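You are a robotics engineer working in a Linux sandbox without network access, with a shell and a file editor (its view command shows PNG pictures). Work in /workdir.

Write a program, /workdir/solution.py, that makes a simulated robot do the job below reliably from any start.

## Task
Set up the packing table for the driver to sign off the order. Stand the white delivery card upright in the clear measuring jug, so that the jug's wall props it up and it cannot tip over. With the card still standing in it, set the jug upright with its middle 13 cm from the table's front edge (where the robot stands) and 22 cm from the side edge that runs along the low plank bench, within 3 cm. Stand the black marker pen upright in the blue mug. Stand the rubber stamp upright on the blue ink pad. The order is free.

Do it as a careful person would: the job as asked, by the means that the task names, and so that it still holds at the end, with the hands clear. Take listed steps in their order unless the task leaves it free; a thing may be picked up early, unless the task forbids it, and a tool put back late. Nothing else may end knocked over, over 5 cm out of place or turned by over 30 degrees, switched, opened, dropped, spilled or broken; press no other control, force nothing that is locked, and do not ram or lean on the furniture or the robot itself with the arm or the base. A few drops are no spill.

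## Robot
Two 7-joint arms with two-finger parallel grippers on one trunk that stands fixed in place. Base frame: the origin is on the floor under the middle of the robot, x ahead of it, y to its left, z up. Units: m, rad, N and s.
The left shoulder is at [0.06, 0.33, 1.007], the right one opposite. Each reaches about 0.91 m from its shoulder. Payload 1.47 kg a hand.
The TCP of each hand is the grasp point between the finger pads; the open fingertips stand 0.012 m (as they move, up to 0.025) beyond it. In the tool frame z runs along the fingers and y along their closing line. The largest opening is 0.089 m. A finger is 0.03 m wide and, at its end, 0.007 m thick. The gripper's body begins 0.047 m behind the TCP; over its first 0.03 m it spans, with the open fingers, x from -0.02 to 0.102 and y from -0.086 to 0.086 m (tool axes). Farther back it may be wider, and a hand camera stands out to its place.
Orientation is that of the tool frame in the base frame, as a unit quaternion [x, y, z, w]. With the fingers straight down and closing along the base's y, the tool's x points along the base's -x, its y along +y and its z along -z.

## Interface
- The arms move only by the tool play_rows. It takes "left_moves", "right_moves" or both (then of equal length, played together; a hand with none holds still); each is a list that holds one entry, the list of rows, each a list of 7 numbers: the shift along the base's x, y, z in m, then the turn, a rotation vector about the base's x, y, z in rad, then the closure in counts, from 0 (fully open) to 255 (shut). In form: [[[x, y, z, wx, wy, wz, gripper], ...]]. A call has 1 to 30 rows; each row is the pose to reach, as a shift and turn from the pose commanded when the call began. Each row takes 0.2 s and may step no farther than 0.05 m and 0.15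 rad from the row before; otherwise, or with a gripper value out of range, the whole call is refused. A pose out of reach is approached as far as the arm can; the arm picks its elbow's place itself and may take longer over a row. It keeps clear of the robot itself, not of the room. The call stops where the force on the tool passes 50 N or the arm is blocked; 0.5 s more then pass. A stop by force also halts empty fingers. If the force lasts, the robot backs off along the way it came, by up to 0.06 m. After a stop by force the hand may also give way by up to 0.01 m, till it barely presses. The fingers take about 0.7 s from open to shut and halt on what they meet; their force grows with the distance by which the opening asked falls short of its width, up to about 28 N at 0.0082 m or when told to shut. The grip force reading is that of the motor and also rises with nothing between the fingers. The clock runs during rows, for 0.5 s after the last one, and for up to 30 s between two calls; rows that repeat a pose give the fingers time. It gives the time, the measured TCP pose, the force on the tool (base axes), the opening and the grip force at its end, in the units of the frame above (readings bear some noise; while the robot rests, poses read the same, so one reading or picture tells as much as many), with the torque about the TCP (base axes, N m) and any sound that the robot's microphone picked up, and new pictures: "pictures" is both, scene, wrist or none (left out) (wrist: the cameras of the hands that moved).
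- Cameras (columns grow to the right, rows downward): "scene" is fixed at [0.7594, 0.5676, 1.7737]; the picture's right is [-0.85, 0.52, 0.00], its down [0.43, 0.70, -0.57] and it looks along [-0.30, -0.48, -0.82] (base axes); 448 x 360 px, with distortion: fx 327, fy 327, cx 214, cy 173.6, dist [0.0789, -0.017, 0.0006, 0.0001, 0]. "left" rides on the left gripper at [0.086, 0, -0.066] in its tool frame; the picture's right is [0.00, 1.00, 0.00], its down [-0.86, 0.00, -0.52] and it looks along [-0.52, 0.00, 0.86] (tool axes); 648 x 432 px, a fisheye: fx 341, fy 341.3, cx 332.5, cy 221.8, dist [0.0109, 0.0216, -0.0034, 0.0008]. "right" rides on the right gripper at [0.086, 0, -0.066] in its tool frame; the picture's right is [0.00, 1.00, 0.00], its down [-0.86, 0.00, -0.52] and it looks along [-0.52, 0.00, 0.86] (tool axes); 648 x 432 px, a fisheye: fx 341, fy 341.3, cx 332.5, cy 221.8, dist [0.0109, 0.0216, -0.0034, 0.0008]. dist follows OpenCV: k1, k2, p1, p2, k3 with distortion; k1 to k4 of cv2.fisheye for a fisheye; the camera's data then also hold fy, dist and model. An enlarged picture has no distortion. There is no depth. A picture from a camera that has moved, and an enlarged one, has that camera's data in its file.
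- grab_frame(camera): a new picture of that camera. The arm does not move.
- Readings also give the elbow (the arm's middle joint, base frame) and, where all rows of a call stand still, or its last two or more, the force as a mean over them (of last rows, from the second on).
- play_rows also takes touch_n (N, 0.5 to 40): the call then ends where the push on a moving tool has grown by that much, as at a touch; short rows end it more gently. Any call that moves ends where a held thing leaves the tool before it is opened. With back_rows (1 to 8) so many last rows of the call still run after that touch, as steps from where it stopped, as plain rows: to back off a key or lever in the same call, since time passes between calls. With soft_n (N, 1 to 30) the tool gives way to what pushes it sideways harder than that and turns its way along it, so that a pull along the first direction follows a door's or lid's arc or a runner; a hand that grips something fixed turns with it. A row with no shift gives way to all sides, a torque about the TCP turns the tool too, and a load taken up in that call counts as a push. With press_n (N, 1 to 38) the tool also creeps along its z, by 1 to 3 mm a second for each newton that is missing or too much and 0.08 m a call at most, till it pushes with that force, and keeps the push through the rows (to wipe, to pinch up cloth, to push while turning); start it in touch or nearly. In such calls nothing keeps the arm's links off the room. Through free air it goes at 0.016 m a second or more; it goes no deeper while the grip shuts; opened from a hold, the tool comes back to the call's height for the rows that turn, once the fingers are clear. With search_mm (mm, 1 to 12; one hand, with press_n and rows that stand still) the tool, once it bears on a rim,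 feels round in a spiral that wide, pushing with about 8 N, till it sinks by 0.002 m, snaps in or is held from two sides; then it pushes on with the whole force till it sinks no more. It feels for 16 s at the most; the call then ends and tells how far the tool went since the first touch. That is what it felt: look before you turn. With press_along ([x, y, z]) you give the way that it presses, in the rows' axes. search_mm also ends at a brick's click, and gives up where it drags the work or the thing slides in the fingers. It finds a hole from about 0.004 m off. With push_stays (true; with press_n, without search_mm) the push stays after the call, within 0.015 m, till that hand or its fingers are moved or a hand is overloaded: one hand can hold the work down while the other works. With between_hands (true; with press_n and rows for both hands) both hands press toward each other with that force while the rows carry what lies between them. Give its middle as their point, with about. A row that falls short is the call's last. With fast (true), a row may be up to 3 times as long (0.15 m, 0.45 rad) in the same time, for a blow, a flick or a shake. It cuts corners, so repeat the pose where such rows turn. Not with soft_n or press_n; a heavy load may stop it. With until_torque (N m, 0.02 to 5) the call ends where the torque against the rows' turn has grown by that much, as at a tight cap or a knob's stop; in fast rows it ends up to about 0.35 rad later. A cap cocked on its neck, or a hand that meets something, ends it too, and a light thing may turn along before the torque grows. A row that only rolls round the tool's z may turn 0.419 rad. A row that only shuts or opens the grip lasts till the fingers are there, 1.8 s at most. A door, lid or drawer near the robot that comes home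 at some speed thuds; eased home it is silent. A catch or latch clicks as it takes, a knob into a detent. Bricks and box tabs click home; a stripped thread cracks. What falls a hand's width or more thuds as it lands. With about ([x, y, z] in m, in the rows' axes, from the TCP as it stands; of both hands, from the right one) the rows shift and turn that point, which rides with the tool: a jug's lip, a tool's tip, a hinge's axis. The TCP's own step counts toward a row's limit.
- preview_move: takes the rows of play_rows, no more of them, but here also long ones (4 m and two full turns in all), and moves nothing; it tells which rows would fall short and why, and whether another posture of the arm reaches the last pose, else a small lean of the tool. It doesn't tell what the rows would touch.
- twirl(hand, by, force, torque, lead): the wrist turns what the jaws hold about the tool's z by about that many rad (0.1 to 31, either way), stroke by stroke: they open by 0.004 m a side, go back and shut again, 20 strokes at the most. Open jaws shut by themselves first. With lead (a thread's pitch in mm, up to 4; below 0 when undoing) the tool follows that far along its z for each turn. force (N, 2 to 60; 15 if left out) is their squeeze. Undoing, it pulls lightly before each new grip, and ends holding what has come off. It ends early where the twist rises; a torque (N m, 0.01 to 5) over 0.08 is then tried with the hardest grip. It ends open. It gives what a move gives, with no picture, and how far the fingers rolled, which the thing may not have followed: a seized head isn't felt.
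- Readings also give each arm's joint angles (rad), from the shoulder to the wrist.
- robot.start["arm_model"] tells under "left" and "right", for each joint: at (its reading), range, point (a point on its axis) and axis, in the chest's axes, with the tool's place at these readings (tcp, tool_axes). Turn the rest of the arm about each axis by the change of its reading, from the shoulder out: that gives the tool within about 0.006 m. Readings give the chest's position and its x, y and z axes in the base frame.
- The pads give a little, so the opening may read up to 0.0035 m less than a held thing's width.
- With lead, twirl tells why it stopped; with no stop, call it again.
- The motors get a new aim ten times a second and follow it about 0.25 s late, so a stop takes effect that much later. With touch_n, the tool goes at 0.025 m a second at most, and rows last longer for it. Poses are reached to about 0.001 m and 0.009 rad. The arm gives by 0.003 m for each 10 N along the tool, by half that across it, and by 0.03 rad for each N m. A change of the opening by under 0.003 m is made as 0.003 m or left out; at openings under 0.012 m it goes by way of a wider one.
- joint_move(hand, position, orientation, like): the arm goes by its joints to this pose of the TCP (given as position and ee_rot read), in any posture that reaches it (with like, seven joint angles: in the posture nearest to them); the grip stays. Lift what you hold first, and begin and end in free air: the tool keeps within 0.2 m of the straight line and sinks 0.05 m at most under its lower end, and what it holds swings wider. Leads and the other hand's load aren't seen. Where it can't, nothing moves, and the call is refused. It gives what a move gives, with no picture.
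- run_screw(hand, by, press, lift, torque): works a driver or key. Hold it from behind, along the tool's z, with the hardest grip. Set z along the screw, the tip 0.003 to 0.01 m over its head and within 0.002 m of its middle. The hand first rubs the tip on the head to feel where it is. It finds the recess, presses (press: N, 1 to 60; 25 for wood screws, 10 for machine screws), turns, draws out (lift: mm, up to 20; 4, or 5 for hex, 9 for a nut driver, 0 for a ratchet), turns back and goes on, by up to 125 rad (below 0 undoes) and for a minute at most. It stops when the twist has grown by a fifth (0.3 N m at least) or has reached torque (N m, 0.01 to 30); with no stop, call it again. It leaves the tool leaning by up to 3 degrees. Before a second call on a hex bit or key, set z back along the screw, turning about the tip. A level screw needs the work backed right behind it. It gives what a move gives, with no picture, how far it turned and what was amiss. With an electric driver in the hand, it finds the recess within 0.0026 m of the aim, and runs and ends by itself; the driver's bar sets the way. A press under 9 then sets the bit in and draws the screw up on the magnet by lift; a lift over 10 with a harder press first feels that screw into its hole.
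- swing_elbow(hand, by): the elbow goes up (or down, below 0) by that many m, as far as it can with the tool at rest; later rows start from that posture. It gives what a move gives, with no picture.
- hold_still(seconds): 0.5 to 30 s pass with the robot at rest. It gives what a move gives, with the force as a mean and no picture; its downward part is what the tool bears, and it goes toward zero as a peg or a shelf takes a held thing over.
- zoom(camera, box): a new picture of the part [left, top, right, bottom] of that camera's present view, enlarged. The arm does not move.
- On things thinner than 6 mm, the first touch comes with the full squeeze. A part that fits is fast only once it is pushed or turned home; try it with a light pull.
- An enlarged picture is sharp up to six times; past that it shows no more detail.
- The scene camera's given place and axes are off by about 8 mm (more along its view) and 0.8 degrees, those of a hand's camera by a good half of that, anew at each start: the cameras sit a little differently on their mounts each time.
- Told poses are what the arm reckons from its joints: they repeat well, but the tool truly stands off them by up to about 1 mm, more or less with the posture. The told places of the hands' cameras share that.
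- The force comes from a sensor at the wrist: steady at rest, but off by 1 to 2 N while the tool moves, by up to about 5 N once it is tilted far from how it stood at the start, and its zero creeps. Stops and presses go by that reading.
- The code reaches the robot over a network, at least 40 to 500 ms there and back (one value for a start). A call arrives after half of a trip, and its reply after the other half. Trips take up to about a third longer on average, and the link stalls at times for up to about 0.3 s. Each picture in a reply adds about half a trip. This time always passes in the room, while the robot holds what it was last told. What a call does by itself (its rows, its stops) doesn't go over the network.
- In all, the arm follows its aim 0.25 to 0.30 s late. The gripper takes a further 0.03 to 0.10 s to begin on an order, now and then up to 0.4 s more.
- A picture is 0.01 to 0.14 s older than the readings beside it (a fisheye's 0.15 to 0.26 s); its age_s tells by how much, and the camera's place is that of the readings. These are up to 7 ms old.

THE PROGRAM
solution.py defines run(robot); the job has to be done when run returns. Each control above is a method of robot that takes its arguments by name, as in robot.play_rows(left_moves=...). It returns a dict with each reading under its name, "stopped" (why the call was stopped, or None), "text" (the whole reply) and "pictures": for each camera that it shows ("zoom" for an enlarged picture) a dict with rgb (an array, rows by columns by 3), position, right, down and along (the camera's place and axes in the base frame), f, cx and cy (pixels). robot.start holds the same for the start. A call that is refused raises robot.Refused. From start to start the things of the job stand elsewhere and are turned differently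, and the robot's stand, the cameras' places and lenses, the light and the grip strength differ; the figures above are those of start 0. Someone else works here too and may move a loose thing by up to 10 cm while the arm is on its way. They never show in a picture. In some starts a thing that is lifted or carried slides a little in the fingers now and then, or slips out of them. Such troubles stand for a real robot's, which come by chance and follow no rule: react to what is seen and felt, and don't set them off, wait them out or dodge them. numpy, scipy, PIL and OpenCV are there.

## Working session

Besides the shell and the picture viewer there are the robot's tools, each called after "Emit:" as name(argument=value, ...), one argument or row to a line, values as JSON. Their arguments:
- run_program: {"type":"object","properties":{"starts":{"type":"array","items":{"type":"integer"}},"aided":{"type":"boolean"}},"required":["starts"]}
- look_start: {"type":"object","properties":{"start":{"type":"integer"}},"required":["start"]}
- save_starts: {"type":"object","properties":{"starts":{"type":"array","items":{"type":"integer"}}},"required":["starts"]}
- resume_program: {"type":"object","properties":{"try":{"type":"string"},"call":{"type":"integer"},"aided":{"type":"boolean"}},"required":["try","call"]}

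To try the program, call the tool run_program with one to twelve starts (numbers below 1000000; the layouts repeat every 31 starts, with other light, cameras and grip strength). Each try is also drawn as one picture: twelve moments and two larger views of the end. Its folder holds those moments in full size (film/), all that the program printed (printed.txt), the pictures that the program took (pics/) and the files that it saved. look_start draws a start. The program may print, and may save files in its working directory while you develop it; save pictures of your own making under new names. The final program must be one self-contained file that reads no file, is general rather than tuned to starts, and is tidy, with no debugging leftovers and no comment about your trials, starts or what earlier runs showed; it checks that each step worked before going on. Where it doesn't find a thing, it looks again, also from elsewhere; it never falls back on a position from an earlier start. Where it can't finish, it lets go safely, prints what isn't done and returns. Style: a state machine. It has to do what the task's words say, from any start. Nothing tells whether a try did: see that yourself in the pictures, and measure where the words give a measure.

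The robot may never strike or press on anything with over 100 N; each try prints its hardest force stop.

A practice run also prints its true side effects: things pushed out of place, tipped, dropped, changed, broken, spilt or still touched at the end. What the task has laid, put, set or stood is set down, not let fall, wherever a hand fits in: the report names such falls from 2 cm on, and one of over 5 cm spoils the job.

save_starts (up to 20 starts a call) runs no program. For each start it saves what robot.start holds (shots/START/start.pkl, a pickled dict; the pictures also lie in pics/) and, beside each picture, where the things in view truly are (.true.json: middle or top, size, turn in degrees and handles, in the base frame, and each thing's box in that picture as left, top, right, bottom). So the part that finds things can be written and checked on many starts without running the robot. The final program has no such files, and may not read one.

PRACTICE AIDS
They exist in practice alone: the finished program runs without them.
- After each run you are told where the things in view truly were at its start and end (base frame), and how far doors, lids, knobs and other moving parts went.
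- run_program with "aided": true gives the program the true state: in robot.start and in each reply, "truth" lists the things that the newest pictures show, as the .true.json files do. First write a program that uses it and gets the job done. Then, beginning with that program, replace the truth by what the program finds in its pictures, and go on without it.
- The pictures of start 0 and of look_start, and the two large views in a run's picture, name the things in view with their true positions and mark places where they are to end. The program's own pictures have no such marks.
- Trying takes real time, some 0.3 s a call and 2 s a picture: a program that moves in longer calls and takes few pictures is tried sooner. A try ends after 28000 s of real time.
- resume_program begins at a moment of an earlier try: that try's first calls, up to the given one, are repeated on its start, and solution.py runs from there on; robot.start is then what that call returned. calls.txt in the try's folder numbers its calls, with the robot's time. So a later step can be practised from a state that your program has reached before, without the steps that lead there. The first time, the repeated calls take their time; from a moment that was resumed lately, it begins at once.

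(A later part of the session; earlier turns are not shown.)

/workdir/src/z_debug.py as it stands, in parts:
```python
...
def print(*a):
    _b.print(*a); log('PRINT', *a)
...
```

```bash
cd /workdir && cat src/c_arm.py src/z_debug.py dev/build.py dev/mont.py
```

```text
# -------------------------------------------------------------------------------------------------------- arms

class Arm:
    """One arm: its kinematics, its moves and its camera."""

    def __init__(self, robot, side):
        self.robot, self.side = robot, side
        model, chest = robot.start["arm_model"][side], np.array(robot.start["chest position"])
        self.zero, self.limits = np.array(model["at"]), np.array(model["range"])
        self.points, self.axes = np.array(model["point"]) + chest, unit(model["axis"])
        self.tool = pose(model["tcp"] + chest, Rotation.from_matrix(np.transpose(model["tool_axes"])).as_matrix())
        self.shoulder = self.points[1]
        self.stretch = norm(self.points[3] - self.shoulder) + norm(self.points[5] - self.points[3])
        self.mount = np.eye(4)       # the camera's true pose in its told frame
        self.opening = OPEN          # as commanded
        self.load = None             # the name of what the hand holds
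        self.hold = None             # the load's pose in the tool frame
        self.origin = None           # the tool pose at which the load was taken
        self.read(robot.start)

    def read(self, reply):
        self.pose = pose(reply[self.side + "_position"], Rotation.from_quat(reply[self.side + "_ee_rot"]).as_matrix())
        self.width = reply[self.side + "_gripper_width"]

    def forward(self, joints):
        """Tool poses, joint places and joint axes for rows of joint angles."""
        chain = np.tile(np.eye(4), (len(joints), 1, 1))
        places, axes = np.zeros((2, len(joints), 7, 3))
        for i in range(7):
            places[:, i] = chain[:, :3, :3] @ self.points[i] + chain[:, :3, 3]
            axes[:, i] = chain[:, :3, :3] @ self.axes[i]
            chain[:, :3, :3] = chain[:, :3, :3] @ turn(np.outer(joints[:, i] - self.zero[i], self.axes[i]))
            chain[:, :3, 3] = places[:, i] - chain[:, :3, :3] @ self.points[i]
        return chain @ self.tool, places, axes

    def solve(self, poses):
        """Elbow-up joint angles for an array of poses, and the slack (rad) that is left to the joints at each."""
        shape, goals = np.shape(poses)[:-2], np.reshape(poses, (-1, 4, 4))
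        wrist = goals[:, :3, 3] - 0.25 * goals[:, :3, 2] - self.shoulder
        joints = np.tile([0, 0.4, 0, 1.6, 0, 1.2, 0], (len(goals), 1))
        joints[:, 0] = bearing(wrist.T) * self.axes[0, 2]
        free = [0, 1, 3, 4, 5]
        for _ in range(22):
            tool, places, axes = self.forward(joints)
            miss = np.hstack([goals[:, :3, 3] - tool[:, :3, 3], 0.2 * (goals[:, :3, 2] - tool[:, :3, 2])])
            slopes = np.dstack([np.cross(axes, tool[:, None, :3, 3] - places),
                                0.2 * np.cross(axes, tool[:, None, :3, 2])])[:, free]
            step = np.linalg.solve(slopes @ slopes.swapaxes(1, 2) + 2e-4 * np.eye(5), slopes @ miss[..., None])[..., 0]
            joints[:, free] += step / np.maximum(1, np.abs(step).max(1, keepdims=True) / 0.3)
            joints[:, 5] = np.maximum(joints[:, 5], 0.05)
        tool, places, axes = self.forward(joints)
        has, wants = tool[:, :3, 0], goals[:, :3, 0]
        joints[:, 6] = np.arctan2((np.cross(has, wants) * axes[:, 6]).sum(1), (has * wants).sum(1))
        slack = np.min([(joints - self.limits[:, 0]).min(1), (self.limits[:, 1] - joints).min(1), joints[:, 5],
                        15 * (self.stretch - norm(places[:, 5] - self.shoulder, axis=1))], axis=0)
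        slack[norm(miss, axis=1) > 0.002] = -1
        return joints.reshape(*shape, 7), slack.reshape(shape)

    def slack(self, ways):
        """The least slack along each way (a series of poses); below zero where the wrist would have to flip."""
        joints, slack = self.solve(ways)
        flips = (np.abs(np.diff(joints, axis=1)) > 2.5).any((1, 2))
        return np.where(flips, -1, slack.min(1))

    def play(self, poses, **options):
        """Runs the poses as rows. Returns whether the robot stopped them early."""
        poses, closure = list(poses), 255 * (1 - self.opening / OPEN)
        while poses:
            rows = []
            while poses and len(rows) < 30 and (not rows or norm(rows[-1][3:6]) < 2.6):
                goal = poses.pop(0)
                rows.append([*(goal[:3, 3] - self.pose[:3, 3]), *turn_between(self.pose, goal), closure])
            reply = self.robot.play_rows(**{self.side + "_moves": [np.array(rows).tolist()]}, **options)
            self.read(reply)
            if self.load and self.width < 0.4 * GRIP_WIDTHS[self.load][0]:
                name, self.load = self.load, None
                raise Setback(f"the {name} slipped out of the fingers")
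            if reply["stopped"]:
                return True
        return False

    def glide(self, *poses, speed=1.0, settle=2, **options):
        """Goes through the poses, easing in and out. Returns whether the robot stopped early."""
        way = [self.pose, *poses]
        lengths = [max(shift / 0.042, angle / 0.13, 1e-6) / speed for shift, angle in map(apart, way, way[1:])]
        count = int(np.ceil(sum(lengths))) + 2
        pace = np.minimum(3, np.minimum(np.arange(count) + 1, count - np.arange(count)))
        marks = np.interp(np.cumsum(pace) / pace.sum() * sum(lengths), np.cumsum([0] + lengths), range(len(way)))
        legs = np.minimum(marks.astype(int), len(way) - 2)
        rows = [blend(way[leg], way[leg + 1], mark - leg) for leg, mark in zip(legs, marks)]
        return self.play(rows + [way[-1]] * settle, **options)

    def move(self, *poses, **options):
        """Goes through the poses and makes sure that the hand has arrived."""
        stopped = self.glide(*poses, **options)
        shift, angle = apart(self.pose, poses[-1])
        if shift > 0.006 or angle > 0.05:
            raise Setback(f"the {self.side} hand " + ("met something" if stopped else "fell short"))

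    def lower(self, depth, force=2.0):
        """Goes slowly down until the hand feels a touch. Returns whether it did."""
        return self.glide(shifted(self.pose, -UP * depth), speed=0.07, settle=0, touch_n=force)

    def grip(self, opening):
        self.opening = opening
        self.play([self.pose] * 2)

    def view(self, target=None, radius=None):
        """A picture from the hand's camera: the whole of it, or the part within a radius of a target, enlarged."""
        if target is None:
            return View(self.robot.grab_frame(camera=self.side)["pictures"][self.side], self)
        whole = self.robot.start["pictures"][self.side]
        eye = self.pose @ pose(CAMERA_PLACE, turn([0, -CAMERA_PITCH, 0]) @ turn(UP * pi / 2))
        seen = placed(inv(eye), target)
        middle, half = pixels(whole, seen), whole["f"] * np.arctan(radius / norm(seen))
        box = np.clip([middle - half, middle + half], 0, whole["rgb"].shape[1::-1])
        return View(self.robot.zoom(camera=self.side, box=box.round().astype(int).ravel().tolist())["pictures"]["zoom"],
                    self)



# ======== DEBUG (dev only)
import json as _json, sys as _sys, time as _time, builtins as _b
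np.set_printoptions(precision=3, suppress=True, linewidth=200)
_f = open('log.txt', 'w'); _vf = open('views.jsonl', 'w')
def log(*a):
    _f.write(' '.join(map(str, a)) + '\n'); _f.flush()
def print(*a):
    _b.print(*a); log('PRINT', *a)
_N = {'delivery card': 'card', 'measuring jug': 'jug', 'marker pen': 'pen', 'mug': 'mug', 'rubber stamp': 'stamp', 'ink pad': 'pad', 'packing table front': 'table'}
class _Log:
    def __init__(s, robot):
        s.r = robot; s.start = robot.start; s.Refused = robot.Refused; s.T = {}; s.n = 0; s.job = None; s.note(robot.start)
    def note(s, r):
        for t in r.get('truth', []):
            n = _N.get(t['name'])
            if not n or (n == 'pad' and 'centre' in t): continue
            o = s.T.get(n); s.T[n] = t; k = 'centre' if 'centre' in t else 'top'
            if o and (np.abs(np.subtract(o[k], t[k])).max() > .0015 or abs(o.get('yaw', 0) - t.get('yaw', 0)) > 1 or o.get('tilt') != t.get('tilt')):
                log('      *', n, t[k], t.get('yaw'), t.get('tilt'), t.get('foot_top_z'))
    def __getattr__(s, name):
        def f(**k):
            r = getattr(s.r, name)(**k); s.n += 1
            fr, st = _sys._getframe(1), []
            while fr: st.append(fr.f_code.co_name); fr = fr.f_back
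            st = '/'.join(x for x in st[::-1] if x not in ('run', '<module>', '_run_code', '_run_module_as_main', 'run_path', '_run_module_code', 'play', 'glide', 'view', 'f', 'g'))
            if name in ('play_rows', 'joint_move'):
                h = k.get('hand') or ('left' if 'left_moves' in k else 'right')
                extra = [x[:150] for x in r['text'].split('\n') if not x.startswith(('left', 'right', 'chest', 'clock', 'stopped'))]
                log(s.n, r['clock'], h[0], r[h + '_position'], 'w', r[h + '_gripper_width'], 'F', r[h + '_ft_force'], st,
                    (r['stopped'] or '').replace('the force on the tool changed by as much as was asked; the commanded pose now lies where the tool stands', 'TOUCH')[:150], extra or '')
            s.note(r)
            if name in ('zoom', 'grab_frame'):
                j = s.job; arm = getattr(j, k['camera'])
                d = dict(call=s.n, ctx=st, side=k['camera'], truth=s.T, table=None if j.room.table is None else j.room.table.tolist(), things={a: b.tolist() for a, b in j.room.things.items()},
                         arms={a.side: dict(pose=a.pose.tolist(), width=a.width, load=a.load, hold=None if a.hold is None else a.hold.tolist(), mount=a.mount.tolist()) for a in (j.left, j.right)})
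                _vf.write(_json.dumps(d) + '\n'); _vf.flush()
                log(s.n, 'PIC', st)
            return r
        return f
def truth_pose(T, n):
    t = T[n]; c = np.array(t.get('centre', t.get('top'))); y = radians(t['yaw'])
    if n == 'table': return pose(c - [.135, .75, 0])
    c = c - dict(jug=.015, mug=.019).get(n, 0) * heading(y)
    if n in ('jug', 'mug', 'stamp'): c[2] = t['foot_top_z'][0]
    return pose(c, turn(UP * y))
_bp = best_plan
def best_plan(slack, gap, cost, *a, **k):
    i = _bp(slack, gap, cost, *a, **k); c = _sys._getframe(1).f_code.co_name
    if i is None: log('   plan', c, 'NONE; max slack %.2f, best gap with slack %.3f' % (slack.max(), np.where(slack > .1, gap, -1).max()))
    elif c not in ('travel', 'face') or gap[i] < .012: log('   plan', c, i, 'of', len(gap), 'slack %.2f gap %.3f cost %.2f' % (slack[i], gap[i], cost[i]))
    return i
def run(robot):
    rb = _Log(robot); job = rb.job = Job(rb)
    if USE_TRUTH:
        job.find_table = lambda v: truth_pose(rb.T, 'table')
        job.calibrate = lambda v: None
        job.find = lambda n, v, *a: truth_pose(rb.T, n)
        def refit(n, v, before):
            T = truth_pose(rb.T, n)
            return T @ planar(0, 0, pi) if apart(T, before)[1] > 2 else T
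        job.refit = refit
        job.find_held = lambda arm, v: arm.hold
    job.run()
    log('END', {n: (t.get('centre', t.get('top')), t.get('yaw'), t.get('tilt')) for n, t in rb.T.items()}, 'cpu %.0f' % _time.process_time())
import sys
mode=sys.argv[1]
s=''.join(open(f'/workdir/src/{p}.py').read() for p in ('a_base','b_vision','c_arm','d_job'))
open('/workdir/dev/core.py','w').write(s)
if mode!='final': s+=f"\nUSE_TRUTH = {mode=='truth'}\n"+open('/workdir/src/z_debug.py').read()
open('/workdir/solution.py','w').write(s)
compile(s,'solution.py','exec')
import sys,cv2,numpy as np
def mont(files,out,cols,scale=1.0):
    ims=[cv2.imread(f) for f in files]
    h=max(i.shape[0] for i in ims); w=max(i.shape[1] for i in ims)
    rows=(len(ims)+cols-1)//cols
    M=np.zeros((rows*h,cols*w,3),np.uint8)
    for k,i in enumerate(ims):
        r,c=divmod(k,cols); M[r*h:r*h+i.shape[0],c*w:c*w+i.shape[1]]=i
    if scale!=1: M=cv2.resize(M,None,fx=scale,fy=scale,interpolation=cv2.INTER_AREA if scale<1 else cv2.INTER_CUBIC)
    cv2.imwrite(out,M)
if __name__=='__main__':
    mont(sys.argv[4:],sys.argv[1],int(sys.argv[2]),float(sys.argv[3]))
```

```bash
cd /workdir && sed -n 1,300p src/d_job.py
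```

```text
# -------------------------------------------------------------------------------------------------------- room

# The solid parts of each thing as upright prisms: the two ends of a line in its frame, a radius and a height.
PRISMS = {
    "card": [((-0.035, 0), (0.035, 0), 0.044, 0.001)],
    "jug": [((0, 0), (0, 0), JUG_RIM, JUG_HEIGHT), ((JUG_RIM + 0.012, 0), (0.091, 0), 0.012, JUG_HEIGHT - 0.006)],
    "pen": [((-0.06, 0), (0.06, 0), 0.011, 0.011)],
    "mug": [((0, 0), (0, 0), MUG_RADIUS, MUG_HEIGHT), ((MUG_RADIUS + 0.008, 0), (0.07, 0), 0.008, MUG_HEIGHT - 0.005)],
    "stamp": [((0, 0), (0, 0), KNOB_RADIUS, KNOB_HEIGHT + KNOB_RADIUS), ((-0.02, 0), (0.02, 0), 0.019, STAMP_BLOCK[2])],
    "pad": [((-0.025, 0), (0.025, 0), 0.04, 0.002), ((-0.025, 0.072), (0.025, 0.072), 0.04, 0.002)],
}
# Points on the things that get carried, and the least and greatest opening at which the fingers hold them.
BODIES = {
    "card": lattice([-CARD_LENGTH / 2, -CARD_WIDTH / 2, 0], [CARD_LENGTH / 2, CARD_WIDTH / 2, 0], 0.026),
    "jug": np.vstack([ring(JUG_BASE, 0), ring(JUG_RIM, JUG_HEIGHT / 2), ring(JUG_RIM, JUG_HEIGHT), [[0.1, 0, 0.04]]]),
    "pen": lattice([-PEN_LENGTH / 2, -0.007, -0.007], [PEN_LENGTH / 2, 0.007, 0.007], 0.025),
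    "stamp": lattice([-0.031, -0.016, 0], [0.031, 0.016, STAMP_BLOCK[2]]),
}
GRIP_WIDTHS = {"card": (0.001, 0.005), "jug": (0.014, 0.028), "pen": (0.012, 0.024), "stamp": (0.024, 0.036)}


class Room:
    """Where the table and the things on it were last seen."""

    def __init__(self):
        self.table = None
        self.things = {}

    def on_table(self, x, y, angle=0.0, height=0.0):
        return shifted(self.table @ planar(x, y, angle), UP * height)

    def spot(self, place):
        """A place in the table's frame."""
        return placed(inv(self.table), place)

    def table_gap(self, points):
        """The least distance of each set of points from the table, the stock on it and the crates on the bench."""
        x, y, z = np.moveaxis(placed(inv(self.table), points), -1, 0)
        top = np.maximum(-x, z)
        stock = np.maximum(STOCK_LINE - x, z - STOCK_HEIGHT)
        crates = np.maximum(np.maximum(-x, y), z - 0.12)
        return np.minimum(top, np.minimum(stock, crates)).min(-1)

    def things_gap(self, points, skip=(), hollow=None):
        """The least distance of each set of points from the things; the hollow one counts by its wall alone."""
        gap = np.ones(points.shape[:-2])
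        for name, where in self.things.items():
            if name in skip:
                continue
            upright = where[2, 2] > 0.9
            local = placed(inv(where), points) if upright else points - where[:3, 3]
            for index, (start, end, radius, height) in enumerate(PRISMS[name] if upright else []):
                span, offset = np.subtract(end, start), local[..., :2] - start
                along = np.clip(offset @ span / (span @ span + 1e-9), 0, 1)
                beside = norm(offset - along[..., None] * span, axis=-1) - radius
                if name == hollow and index == 0:
                    beside = np.abs(beside + 0.002) - 0.002
                gap = np.minimum(gap, np.maximum(beside, local[..., 2] - height).min(-1))
            if not upright:
                body = placed(where, BODIES[name][::3]) - where[:3, 3]
                gap = np.minimum(gap, norm(local[..., None, :] - body, axis=-1).min((-1, -2)) - 0.015)
        return gap

    def hand_gap(self, poses, opening, skip=(), hollow=None):
        """The clearance of the hand along each way; only its blades may come down to the table."""
        blades, rest = (placed(np.asarray(poses), part) for part in hand_points(opening))
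        gap = self.things_gap(np.concatenate([blades, rest], -2), skip, hollow)
        return np.minimum(gap, self.table_gap(rest)).min(-1)


def best_plan(slack, gap, cost, least_gap=0.004):
    """The index of the plan with the most slack and clearance for its cost; None if no plan will do."""
    merit = np.minimum(slack, 0.5) + 25 * np.minimum(gap, 0.025) - np.asarray(cost)
    merit[(slack < 0.1) | (gap < least_gap)] = -np.inf
    return int(merit.argmax()) if np.isfinite(merit).any() else None


def leaning(vessel, foot_offset, azimuth, lean, floor, length, spin=0.0):
    """The pose of a card or pen with its -x end on a vessel's floor, leaning toward the azimuth."""
    axes = turn(UP * azimuth) @ turn([0, lean - pi / 2, 0]) @ turn([spin, 0, 0])
    return pose(vessel[:3, 3] + foot_offset * heading(azimuth) + floor * UP + axes[:, 0] * length / 2, axes)


# --------------------------------------------------------------------------------------------------------- job

class State(Enum):
    SURVEY = auto()
    CHOOSE = auto()
    SLIDE_CARD = auto()
    PICK_CARD = auto()
    STAND_CARD = auto()
    PICK_JUG = auto()
    SET_JUG = auto()
    PICK_STAMP = auto()
    SET_STAMP = auto()
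    PICK_PEN = auto()
    STAND_PEN = auto()
    RECOVER = auto()
    INSPECT = auto()
    FINISH = auto()


# The four parts of the job in the order of work: the state that begins each, and what it asks for.
TASKS = {
    "card": (State.SLIDE_CARD, "the delivery card standing in the jug"),
    "jug": (State.PICK_JUG, "the jug at its place"),
    "stamp": (State.PICK_STAMP, "the stamp standing on the ink pad"),
    "pen": (State.PICK_PEN, "the marker pen standing in the mug"),
}
ATTEMPTS = 6


class Job:
    """The state machine. Each state is a method that returns the next state or raises a Setback."""

    def __init__(self, robot):
        self.robot = robot
        self.left, self.right = Arm(robot, "left"), Arm(robot, "right")
        self.room = Room()
        self.task, self.arm = None, self.right
        self.done, self.attempts = set(), dict.fromkeys(TASKS, 0)
        self.strokes = 0

    def run(self):
        state = State.SURVEY
        while state:
            try:
                state = getattr(self, state.name.lower())()
            except (Setback, self.robot.Refused) as trouble:
                print(f"{state.name}: {trouble}")
                state = State.FINISH if state in (State.SURVEY, State.RECOVER) else State.RECOVER

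    # ---- getting about

    def other(self, arm):
        return self.left if arm is self.right else self.right

    def neighbour_gap(self, arm, points):
        """The least distance of each set of points from the other hand and what it holds."""
        other = self.other(arm)
        spine = lattice([0.02, 0, -0.3], [0.02, 0, 0.1 if other.load else 0], 0.05)
        return norm(points[..., None, :] - placed(other.pose, spine), axis=-1).min((-1, -2)) - 0.08

    def travel(self, arm, goal, level=False):
        """Takes the hand to the goal, no higher than it takes to keep it and its load clear of everything.

        A level way keeps the load upright; any other follows the joints.
        """
        lifts = np.array(list(product([0, 0.025, 0.06, 0.12, 0.19], [0, 0.025, 0.06, 0.12])))
        ends = np.array([[shifted(arm.pose, UP * a), shifted(goal, UP * b)] for a, b in lifts])
        if level:
            ways = np.array([line(a, b, 14) for a, b in ends])
        else:
            joints = arm.solve(ends)[0]
            ways = np.array([arm.forward(np.linspace(a, b, 14))[0] for a, b in joints])
            ways[:, 0], ways[:, -1] = ends[:, 0], ends[:, 1]
        hand = placed(ways, np.vstack(hand_points(arm.opening)))
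        gap = np.min([self.room.things_gap(hand, [arm.load]), self.room.table_gap(hand),
                      self.neighbour_gap(arm, hand[..., ::4, :])], axis=(0, 2))
        if arm.load:
            load = placed(ways @ arm.hold, BODIES[arm.load])
            gap = np.minimum(gap, self.room.things_gap(load, [arm.load]).min(1))
            gap = np.minimum(gap, self.room.table_gap(load).min(1) + 0.015)
        index = best_plan(arm.slack(ways[:, 1:]) + 0.08, gap - 0.005, 1.5 * lifts.sum(1), least_gap=0.0)
        if index is None:
            raise Setback(f"no clear way for the {arm.side} hand")
        arm.move(*ways[index], goal, speed=0.6 if arm.load else 1.0)

    def park(self, arm):
        side = np.sign(arm.shoulder[1])
        goal = pose(arm.shoulder + [0.27, 0.1 * side, 0.14], aim(0.3 * side, 0.4))
        if norm(arm.pose[:3, 3] - goal[:3, 3]) > 0.02:
            self.travel(arm, goal)

    def work_with(self, arm):
        self.arm = arm
        self.park(self.other(arm))

    def nearest_arm(self, *names):
        return min(self.left, self.right,
                   key=lambda arm: max(norm(self.room.things[name][:3, 3] - arm.shoulder) for name in names))

    # ---- looking

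    def face(self, arm, target, distance, azimuths, slants, cost=0.0):
        """Points the hand's camera at a target, toward one of the azimuths and slanted from straight down."""
        options = list(product(azimuths, slants, [distance, distance + 0.05]))
        poses = []
        for azimuth, slant, length in options:
            axes = aim(azimuth, CAMERA_PITCH + slant - radians(8))
            poses.append([pose(target - length * aim(azimuth, slant)[:, 2] - axes @ CAMERA_PLACE, axes)])
        poses = np.array(poses)
        hand = placed(poses[:, 0], np.vstack(hand_points(arm.opening)))
        gap = np.min([self.room.things_gap(hand), self.room.table_gap(hand), self.neighbour_gap(arm, hand)], axis=0)
        costs = [0.25 * abs(azimuth - azimuths[0]) + 0.6 * abs(slant - slants[0]) + 2 * length
                 for azimuth, slant, length in options]
        index = best_plan(arm.slack(poses), gap - 0.02, costs)
        if index is None:
            raise Setback(f"the {arm.side} camera cannot be brought into place")
        self.travel(arm, poses[index, 0])

    def look_down(self, arm, target, distance=0.28, swing=0.0, slant=0.0):
        """Brings the camera over a target, as nearly straight above it as the arm allows."""
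        azimuth = bearing(target - arm.shoulder) + swing
        self.face(arm, target, distance, azimuth + radians([0, -25, 25, -50, 50]),
                  slant + radians([0, 10, 20, 30, 40]))

    def sweep(self, swing=0.0):
        """Pictures of the whole work area from both hands."""
        views = []
        for arm, places in ((self.right, (0.12, 0.37, 0.62)), (self.left, (0.68, 0.9, 1.1))):
            self.work_with(arm)
            if arm.load:
                continue
            arm.opening = OPEN
            for y, twist in zip(places, (-0.5, 0.0, 0.5)):
                self.look_down(arm, self.room.on_table(0.13, y)[:3, 3], 0.38, twist + swing)
                views.append(arm.view())
        return views

    def locate(self, name, arm=None):
        """Finds a thing afresh: where it was, then from other sides, then all over the work area."""
        for swing, slant, distance in ((0, 0, 0.28), (0.8, 0.15, 0.36), (-0.8, 0.15, 0.36)):
            if name not in self.room.things:
                break
            target = placed(self.room.things[name], [0, 0, 0.06 if name in ("jug", "mug") else 0])
            eyes = arm or self.nearest_arm(name)
            self.work_with(eyes)
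            eyes.opening = OPEN
            self.look_down(eyes, target, distance, swing, slant)
            found = self.find(name, [eyes.view(target, 0.5 * distance)], target, 0.13)
            if found is not None:
                self.room.things[name] = found
                return found
        self.room.things.pop(name, None)
        for swing in (0.0, 0.4):
            found = self.find(name, self.sweep(swing))
            if found is not None:
                self.room.things[name] = found
                return found
        raise Setback(f"the {name} is not to be seen")

    def confirm(self, arm, name, tolerance=0.008):
        """Makes sure, from where the hand is, that a thing is still where it was seen."""
        before = self.room.things[name]
        now = self.refit(name, [arm.view()], before)
        if now is None or norm(now[:3, 3] - before[:3, 3]) > tolerance:
            raise Setback(f"the {name} is no longer where it was")
        return now

    # ---- taking and letting go

    def take(self, arm, name, approach, grasp, opening, check=True):
        """Comes in on the grasp with a light touch, looks once more and closes the fingers."""
        arm.opening = opening
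        self.travel(arm, approach)
        arm.move(grasp, speed=0.3, touch_n=3.0)
        if check:
            self.confirm(arm, name)
        arm.grip(0.0)
        least, most = GRIP_WIDTHS[name]
        if not least < arm.width < most:
            arm.grip(opening)
            raise Setback(f"the fingers did not close on the {name}")
        arm.load, arm.hold, arm.origin = name, inv(grasp) @ self.room.things.pop(name), arm.pose

    def let_go(self, arm, opening):
        name, arm.load = arm.load, None
        self.room.things[name] = arm.pose @ arm.hold
        arm.grip(opening)

    def withdraw(self, arm, distance=0.07):
        arm.glide(backed(arm.pose, distance), speed=0.5)

    def set_down(self, arm, goal):
        """Lowers the load onto its place, by touch for the last bit."""
        arm.move(shifted(goal, UP * 0.008), speed=0.3, touch_n=3.0)
        if not arm.lower(0.022):
            raise Setback(f"the {arm.load} found no footing")

    # ---- states

    def survey(self):
        """Finds the table, tunes the cameras on its top and finds the things."""
        views = [View(self.robot.start["pictures"][arm.side], arm) for arm in (self.left, self.right)]
        self.room.table = self.find_table(views)
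        above = self.sweep()
        self.calibrate(views + above)
        self.room.table = self.find_table(above)
        for name in PRISMS:
            found = self.find(name, above)
            if found is not None:
                self.room.things[name] = found
        return State.CHOOSE

    def choose(self):
        """Begins the first part of the job that is neither done nor given up."""
        for self.task, (state, _) in TASKS.items():
            if self.task not in self.done and self.attempts[self.task] < ATTEMPTS:
```

```bash
cd /workdir && sed -n 300,600p src/d_job.py
```

```text
            if self.task not in self.done and self.attempts[self.task] < ATTEMPTS:
                self.attempts[self.task] += 1
                self.strokes = 0
                return state
        self.task = None
        return State.INSPECT

    def slide_card(self):
        """One stroke with the fingertips: turns the card end-on to the front edge, or slides it part way over."""
        arm, room = self.right, self.room
        card = self.locate("card", arm)
        local = inv(room.table) @ card
        if abs(wrap(bearing(local[:3, 0]) - CARD_ANGLE)) > pi / 2:
            card = room.things["card"] = card @ planar(0, 0, pi)
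            local = inv(room.table) @ card
        askew = abs(bearing(local[:3, 0]) - CARD_ANGLE) > radians(13)
        if not askew and abs(local[0, 3] - CARD_INSET) < 0.008 and self.card_grasp(card) is not None:
            return State.PICK_CARD
        self.strokes += 1
        if self.strokes > 6:
            raise Setback("the card does not follow the fingers")
        opening, start, goal = self.card_stroke(card, askew)
        arm.opening = opening
        self.travel(arm, shifted(start, UP * 0.05))
        arm.move(shifted(start, UP * 0.008), speed=0.3, touch_n=3.0)
        if not arm.lower(0.02):
            raise Setback("the fingertips did not reach the card")
        card = self.confirm(arm, "card")
        room.table[2, 3] += arm.pose[2, 3] - start[2, 3] - 0.0005
        press = dict(press_n=9.0, press_along=[0, 0, -1])
        arm.play([arm.pose] * 5, **press)
        motion = goal @ inv(card)
        motion[2, 3] = 0
        arm.glide(*[step @ inv(card) @ arm.pose for step in line(card, motion @ card, 5)[1:]], speed=0.2, settle=5,
                  **press)
        room.things["card"] = goal
        arm.move(shifted(arm.pose, UP * 0.05), speed=0.4)
        return State.SLIDE_CARD

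    def card_stroke(self, card, askew):
        """The opening and the tool pose for a stroke on the card, and the card's pose after it."""
        arm, room = self.right, self.room
        angle = bearing((inv(room.table) @ card)[:3, 0])
        places = room.spot(arm.shoulder)[1] + np.array([0.08, 0.05, 0.11, 0.02, 0.14, 0.17])
        out = (0.04, 0.025, CARD_INSET, angle, [0, pi, pi / 2, -pi / 2])
        turning = (OPEN, 0.0, 0.08, CARD_ANGLE, [pi / 2, -pi / 2])
        dragging = (0.03, 0.0, 0.08, angle, radians(np.arange(0, 360, 45)))
        for opening, offset, inset, final, sides in ([turning, dragging] if askew else [out, dragging]):
            ways, sweeps, goals, costs = [], [], [], []
            for (rank, y), side, tilt in product(enumerate(places), sides, [0.0, 0.35]):
                goal = room.on_table(inset, y, final, CARD_THICKNESS / 2)
                axes = aim(side, tilt)
                corner = axes @ [-0.015 * (tilt > 0), 0, tip_length(opening)]
                touch = pose([offset, 0, CARD_THICKNESS / 2] - corner, axes)
                steps = np.array(line(card, goal, 6))
                length, twist = apart(card, goal)
                ways.append([shifted(steps[0] @ touch, UP * 0.05), *(steps @ touch)])
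                sweeps.append(placed(steps[1:], BODIES["card"]))
                goals.append(goal)
                costs.append(0.03 * rank + tilt + 0.2 * abs(np.sin(side)) + 4 * max(0, 0.1 * twist - length)
                             + (length if final == angle else 0))
            gap = np.minimum(room.hand_gap(ways, opening, ["card"]),
                             room.things_gap(np.array(sweeps), ["card"]).min(1) + 0.01)
            index = best_plan(arm.slack(ways), gap, costs)
            if index is not None:
                return opening, ways[index][1], goals[index]
        raise Setback("no room to slide the card")

    def card_grasp(self, card):
        """A level grasp on the card's overhanging end from which it can also be stood in the jug."""
        arm, room = self.right, self.room
        grasps, ways, costs = [], [], []
        for slant, offset in product(radians([20, 30, 40]), [0.0, 0.012]):
            fingers, camera = heading(-slant), heading(-slant - pi / 2)
            tips = np.array([CARD_BITE - CARD_LENGTH / 2, -offset, 0.0005])
            local = pose(tips - tip_length(0) * fingers, np.column_stack([camera, np.cross(fingers, camera), fingers]))
            for goal, cost in self.card_stands(arm, inv(local)):
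                grasps.append([shifted(card @ local, -0.055 * card[:3, 0]), card @ local])
                ways.append([shifted(goal, UP * JUG_HEIGHT * 1.1), goal])
                costs.append(cost + 0.3 * abs(slant - radians(25)))
        blades = placed(np.array(grasps)[:, 1], hand_points(0.0)[0])
        gap = np.min([room.hand_gap(grasps, 0.035, ["card"]), room.table_gap(blades) + 0.01,
                      room.hand_gap(ways, 0.012, ["card"], "jug") + 0.005], axis=0)
        index = best_plan(np.minimum(arm.slack(grasps), arm.slack(ways)), gap, costs, 0.007)
        return None if index is None else grasps[index]

    def card_stands(self, arm, hold):
        """Tool poses that stand the held card in the jug, just off its middle and leaning outward, with costs."""
        jug = self.room.things["jug"]
        outward = bearing(jug[:3, 3] - arm.shoulder)
        for swing, side in product(radians(np.arange(-75, 76, 15)), [1, -1]):
            lean = leaning(jug, 0.009, outward + swing + side * pi / 2, radians(4), JUG_FLOOR, CARD_LENGTH)
            goals = [lean @ pose(axes=turn(flip)) @ inv(hold) for flip in ([0, 0, pi], [0, pi, 0])]
            yield max(goals, key=lambda goal: goal[:3, 2] @ heading(outward + swing)), 0.2 * abs(swing)

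    def pick_card(self):
        """Takes the card by its faces and lifts it in over the table."""
        arm = self.right
        approach, grasp = self.card_grasp(self.room.things["card"])
        self.take(arm, "card", approach, grasp, 0.035, check=False)
        inward = 0.06 * self.room.table[:3, 0]
        arm.move(shifted(arm.pose, UP * 0.012), shifted(arm.pose, UP * 0.07 + inward / 2), speed=0.4)
        return State.STAND_CARD

    def insert(self, vessel, stands, height, opening):
        """Lowers the held thing into a vessel while the other hand's camera watches both, and lets go."""
        arm, room = self.arm, self.room
        watcher, name = self.other(arm), arm.load
        goal, rise = None, height + 0.02
        for _ in range(5):
            goals, costs = zip(*stands(arm, arm.hold))
            ways = [[shifted(goal, UP * rise), goal] for goal in goals]
            costs = np.add(costs, [0 if goal is None else apart(goal, option)[1] for option in goals])
            index = best_plan(arm.slack(ways), room.hand_gap(ways, opening, hollow=vessel) + 0.005, costs)
            if index is None:
                raise Setback(f"the {name} cannot be brought into the {vessel}")
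            above, goal = ways[index]
            if apart(arm.pose, above)[0] < 0.004 and apart(arm.pose, above)[1] < 0.04:
                arm.move(shifted(goal, UP * (height - 0.035)), speed=0.3, touch_n=2.0)
                if self.watch(watcher, arm, vessel, move=False) < 0.007:
                    break
                arm.move(above, speed=0.4)
            else:
                self.travel(arm, above)
                self.watch(watcher, arm, vessel)
        else:
            raise Setback(f"the {name} does not line up with the {vessel}")
        self.set_down(arm, goal)
        self.let_go(arm, opening)
        arm.glide(backed(arm.pose, 0.035), shifted(backed(arm.pose, 0.045), UP * 0.05), speed=0.3)

    def watch(self, watcher, arm, vessel, move=True):
        """Measures how the load sits in the fingers and where the vessel stands. Returns the larger change."""
        room = self.room
        before, held = room.things[vessel], arm.pose @ arm.hold
        target = (held[:3, 3] + before[:3, 3] + 0.06 * UP) / 2
        if move:
            across = arm.pose[:3, 1] * np.sign(arm.pose[:3, 1] @ (target - watcher.shoulder))
            watcher.opening = OPEN
            self.face(watcher, target, 0.3, bearing(across) + radians([0, -20, 20, -40, 40]), radians([50, 40, 60]))
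        view = watcher.view(target, 0.17)
        now = self.find(vessel, [view], before[:3, 3], 0.12)
        hold = self.find_held(arm, [view])
        if now is None or hold is None:
            raise Setback(f"the {vessel if now is None else arm.load} is not to be seen")
        slid = norm(placed(hold, BODIES[arm.load]) - placed(arm.hold, BODIES[arm.load]), axis=1).max()
        room.things[vessel], arm.hold = now, hold
        return max(slid, norm(now[:3, 3] - before[:3, 3]))

    def stand_card(self):
        self.insert("jug", self.card_stands, JUG_HEIGHT, 0.012)
        return self.verify("card")

    def pick_jug(self):
        """Takes the jug by its handle."""
        arm, room = self.right, self.room
        jug = self.locate("jug", arm)
        ways, costs = [], []
        for tilt, roll, (goal, cost) in product(radians([0, 15, 30, 45, 60]), [0, pi], list(self.jug_places(jug))):
            local = pose(JUG_HANDLE, aim(pi, tilt, roll))
            ways.append([backed(jug @ local, 0.06), *(np.array(line(jug, goal, 4)) @ local),
                         backed(goal @ local, 0.06)])
            costs.append(cost + 0.3 * abs(tilt - radians(35)) + 0.1 * roll)
        index = best_plan(arm.slack(ways), room.hand_gap(ways, 0.055, ["jug", "card"]), costs)
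        if index is None:
            raise Setback("the jug's handle is out of reach")
        self.take(arm, "jug", *ways[index][:2], 0.055)
        room.things.pop("card", None)
        self.goal = ways[index][-2] @ arm.hold
        arm.move(shifted(arm.pose, UP * 0.012), speed=0.2)
        return State.SET_JUG

    def jug_places(self, jug):
        """Poses of the jug at its place with its handle turned in steps, with costs."""
        angle = bearing((inv(self.room.table) @ jug)[:3, 0])
        for twist in radians(np.arange(-90, 91, 15)):
            yield self.room.on_table(*JUG_PLACE, angle + twist) @ pose([-0.005, 0, 0]), 0.15 * abs(twist)

    def put(self, opening):
        """Carries the load upright to its goal, allows for how it has slid in the fingers and sets it down."""
        arm = self.arm
        self.travel(arm, shifted(self.goal, UP * 0.012) @ inv(arm.hold), level=True)
        hold = self.find_held(arm, [arm.view()])
        if hold is not None:
            arm.hold = hold
        self.set_down(arm, self.goal @ inv(arm.hold))
        self.let_go(arm, opening)
        self.withdraw(arm)

    def set_jug(self):
        self.put(0.055)
        return self.verify("jug")

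    def pick_stamp(self):
        """Takes the stamp by its knob."""
        room = self.room
        pad = self.locate("pad")
        stamp = self.locate("stamp")
        arm = self.nearest_arm("stamp", "pad")
        self.work_with(arm)
        ways, costs = [], []
        for side, tilt, flip in product(radians(np.arange(0, 360, 30)), radians([0, 20, 40]), [0, pi]):
            local = pose([0, 0, KNOB_HEIGHT], aim(side, tilt)) @ pose([0, 0, -0.004])
            goal = pad @ planar(0, 0, flip)
            ways.append([backed(stamp @ local, 0.06), *(np.array(line(stamp, goal, 4)) @ local),
                         backed(goal @ local, 0.06)])
            costs.append(0.3 * tilt + 0.1 * apart(stamp, goal)[1] + 0.25 * abs(np.sin(side)))
        ways = np.array(ways)
        index = best_plan(arm.slack(ways), room.hand_gap(ways[:, [0, 1, -2, -1]], 0.06, ["stamp"]), costs)
        if index is None:
            raise Setback("the stamp's knob is out of reach")
        self.take(arm, "stamp", *ways[index][:2], 0.06)
        self.goal = ways[index][-2] @ arm.hold
        arm.move(shifted(arm.pose, UP * 0.012), speed=0.2)
        return State.SET_STAMP

    def set_stamp(self):
        self.put(0.06)
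        return self.verify("stamp")

    def pen_stands(self, arm, hold):
        """Tool poses that stand the held pen in the mug, just off its middle and leaning outward, with costs."""
        mug = self.room.things["mug"]
        outward = bearing(mug[:3, 3] - arm.shoulder)
        cap_down = placed(inv(hold), [0, 0, 0])[0] < 0
        for swing in radians(np.arange(-100, 101, 20)):
            lean = leaning(mug, 0.008, outward + swing + pi, radians(5), MUG_FLOOR, PEN_LENGTH)
            goals = [lean @ pose(axes=turn([spin, 0, 0]) @ turn(UP * pi * cap_down)) @ inv(hold) for spin in (0, pi)]
            yield max(goals, key=lambda goal: goal[:3, 2] @ heading(outward + swing)), 0.3 * abs(swing)

    def pick_pen(self):
        """Takes the pen near one end with the fingers slanted along it, so that they slant the other way at the mug."""
        room = self.room
        self.locate("mug")
        pen = self.locate("pen")
        plans = []
        for arm, end, tilt in product([self.left, self.right], [0, pi], radians([45, 30, 15])):
            axes = aim(end + pi, tilt)
            corner = heading(end) * PEN_BITE + UP * (0.0015 - PEN_RADIUS)
            local = pose(corner - axes @ [-0.015, 0, tip_length(2 * PEN_RADIUS)], axes)
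            goals, costs = zip(*self.pen_stands(arm, inv(local)))
            ways = [[shifted(goal, UP * (MUG_HEIGHT + 0.02)), goal] for goal in goals]
            grasp = [[shifted(pen @ local, UP * 0.05), pen @ local]]
            slack = np.minimum(arm.slack(grasp), arm.slack(ways))
            gap = np.minimum(room.hand_gap(grasp, 0.045, ["pen"]), room.hand_gap(ways, 0.04, ["pen"], "mug") + 0.005)
            extra = 0.05 * end + 0.5 * (radians(45) - tilt) + 0.3 * (arm is not self.nearest_arm("mug"))
            plans += [(a, b, c + extra, arm, grasp[0]) for a, b, c in zip(slack, gap, costs)]
        index = best_plan(*np.array([plan[:3] for plan in plans]).T)
        if index is None:
            raise Setback("the pen is out of reach")
        arm, grasp = plans[index][3:]
        self.work_with(arm)
        self.take(arm, "pen", *grasp, 0.045)
        arm.move(shifted(arm.pose, UP * 0.025), speed=0.3)
        return State.STAND_PEN

    def stand_pen(self):
        self.insert("mug", self.pen_stands, MUG_HEIGHT, 0.04)
        return self.verify("pen")

    def verify(self, name):
        self.work_with(self.arm)
        target = self.room.things[name][:3, 3]
        self.arm.opening = OPEN
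        self.look_down(self.arm, target + UP * 0.04, 0.28, slant=0.2)
        self.arm.view(target + UP * 0.04, 0.14)
        self.done.add(name)
        return State.CHOOSE

    def recover(self):
        """Puts back whatever a hand still holds and draws the hands clear."""
        for arm in (self.arm, self.other(self.arm)):
            if arm.load:
                arm.glide(shifted(arm.pose, UP * 0.1), speed=0.4)
                self.travel(arm, shifted(arm.origin, UP * 0.03), level=arm.load in ("jug", "stamp"))
                arm.lower(0.035)
                self.let_go(arm, arm.width + 0.03)
            if arm is self.arm:
                arm.grip(max(arm.opening, 0.035))
                self.withdraw(arm)
        return State.CHOOSE

    def inspect(self):
        return State.FINISH

    def finish(self):
        self.park(self.left)
        self.park(self.right)
        for name, (_, wanted) in TASKS.items():
            if name not in self.done:
                print("Not done:", wanted)


CARD_ANGLE, CARD_INSET, CARD_BITE = radians(-10), 0.021, 0.021
PEN_BITE = 0.04


def run(robot):
    Job(robot).run()
```

```bash
cd /workdir && ls runs/008_start2 runs/008_start2/pics | head -120; python3 - <<'E'
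import json
for i,l in enumerate(open('runs/008_start2/views.jsonl')):
    d=json.loads(l); print(i,d['call'],d['ctx'],d['side'])
E
```

```text
runs/008_start2:
calls.txt
film
film.png
log.txt
pics
printed.txt
solution.py
views.jsonl

runs/008_start2/pics:
000_left.json
000_left.png
000_right.json
000_right.png
000_scene.json
000_scene.png
007_right.json
007_right.png
010_right.json
010_right.png
012_right.json
012_right.png
016_left.json
016_left.png
019_left.json
019_left.png
021_left.json
021_left.png
025_zoom.json
025_zoom.png
030_right.json
030_right.png
043_zoom.json
043_zoom.png
048_right.json
048_right.png
058_zoom.json
058_zoom.png
071_zoom.json
071_zoom.png
074_zoom.json
074_zoom.png
083_zoom.json
083_zoom.png
085_zoom.json
085_zoom.png
089_right.json
089_right.png
094_right.json
094_right.png
101_zoom.json
101_zoom.png
104_zoom.json
104_zoom.png
106_zoom.json
106_zoom.png
110_left.json
110_left.png
115_left.json
115_left.png
121_zoom.json
121_zoom.png
124_zoom.json
124_zoom.png
126_zoom.json
126_zoom.png
129_left.json
129_left.png
137_zoom.json
137_zoom.png
139_zoom.json
139_zoom.png
148_zoom.json
148_zoom.png
0 5 survey/sweep right
1 7 survey/sweep right
2 9 survey/sweep right
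3 12 survey/sweep left
4 14 survey/sweep left
5 16 survey/sweep left
6 19 slide_card/locate right
7 23 slide_card/confirm right
8 32 slide_card/locate right
9 36 slide_card/confirm right
10 43 slide_card/locate right
11 52 stand_card/insert/watch left
12 54 stand_card/insert/watch left
13 61 stand_card/verify right
14 63 pick_jug/locate right
15 66 pick_jug/take/confirm right
16 70 set_jug/put right
17 76 set_jug/verify right
18 79 pick_stamp/locate left
19 81 pick_stamp/locate left
20 84 pick_stamp/take/confirm left
21 88 set_stamp/put left
22 94 set_stamp/verify left
23 96 pick_pen/locate left
24 98 pick_pen/locate left
25 101 pick_pen/take/confirm left
26 107 stand_pen/insert/watch right
27 109 stand_pen/insert/watch right
28 117 stand_pen/verify left
```

```bash
cd /workdir && P=runs/008_start2/pics && python3 dev/mont.py view/a.png 3 0.9 $P/000_left.png $P/000_right.png $P/000_scene.png $P/007_right.png $P/010_right.png $P/012_right.png $P/016_left.png $P/019_left.png $P/021_left.png
```

```text
(no output)
```

View /workdir/view/a.png

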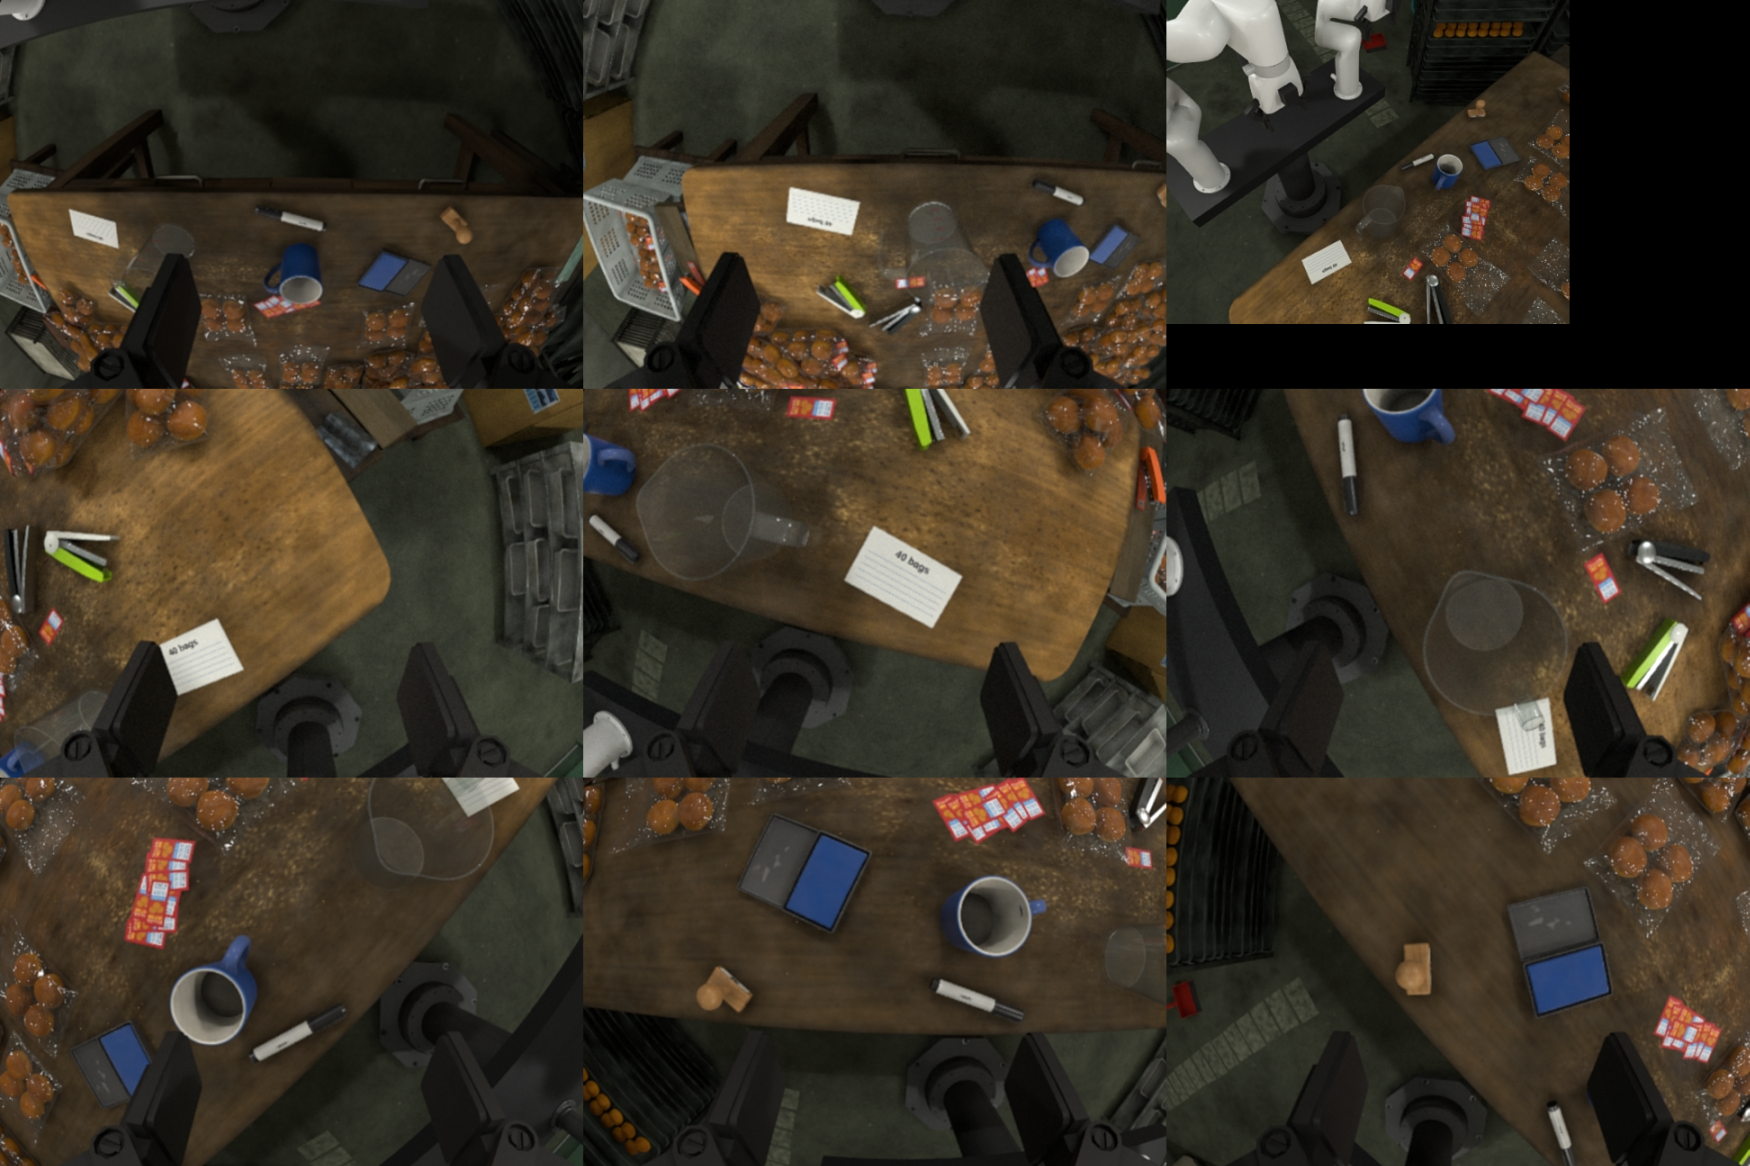

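```bash
cd /workdir && P=runs/008_start2/pics && python3 dev/mont.py view/a.png 4 0.7 $P/025_zoom.png $P/030_right.png $P/058_zoom.png $P/048_right.png $P/071_zoom.png $P/074_zoom.png $P/083_zoom.png $P/085_zoom.png $P/089_right.png $P/094_right.png $P/101_zoom.png $P/104_zoom.png
```

```text
(no output)
```

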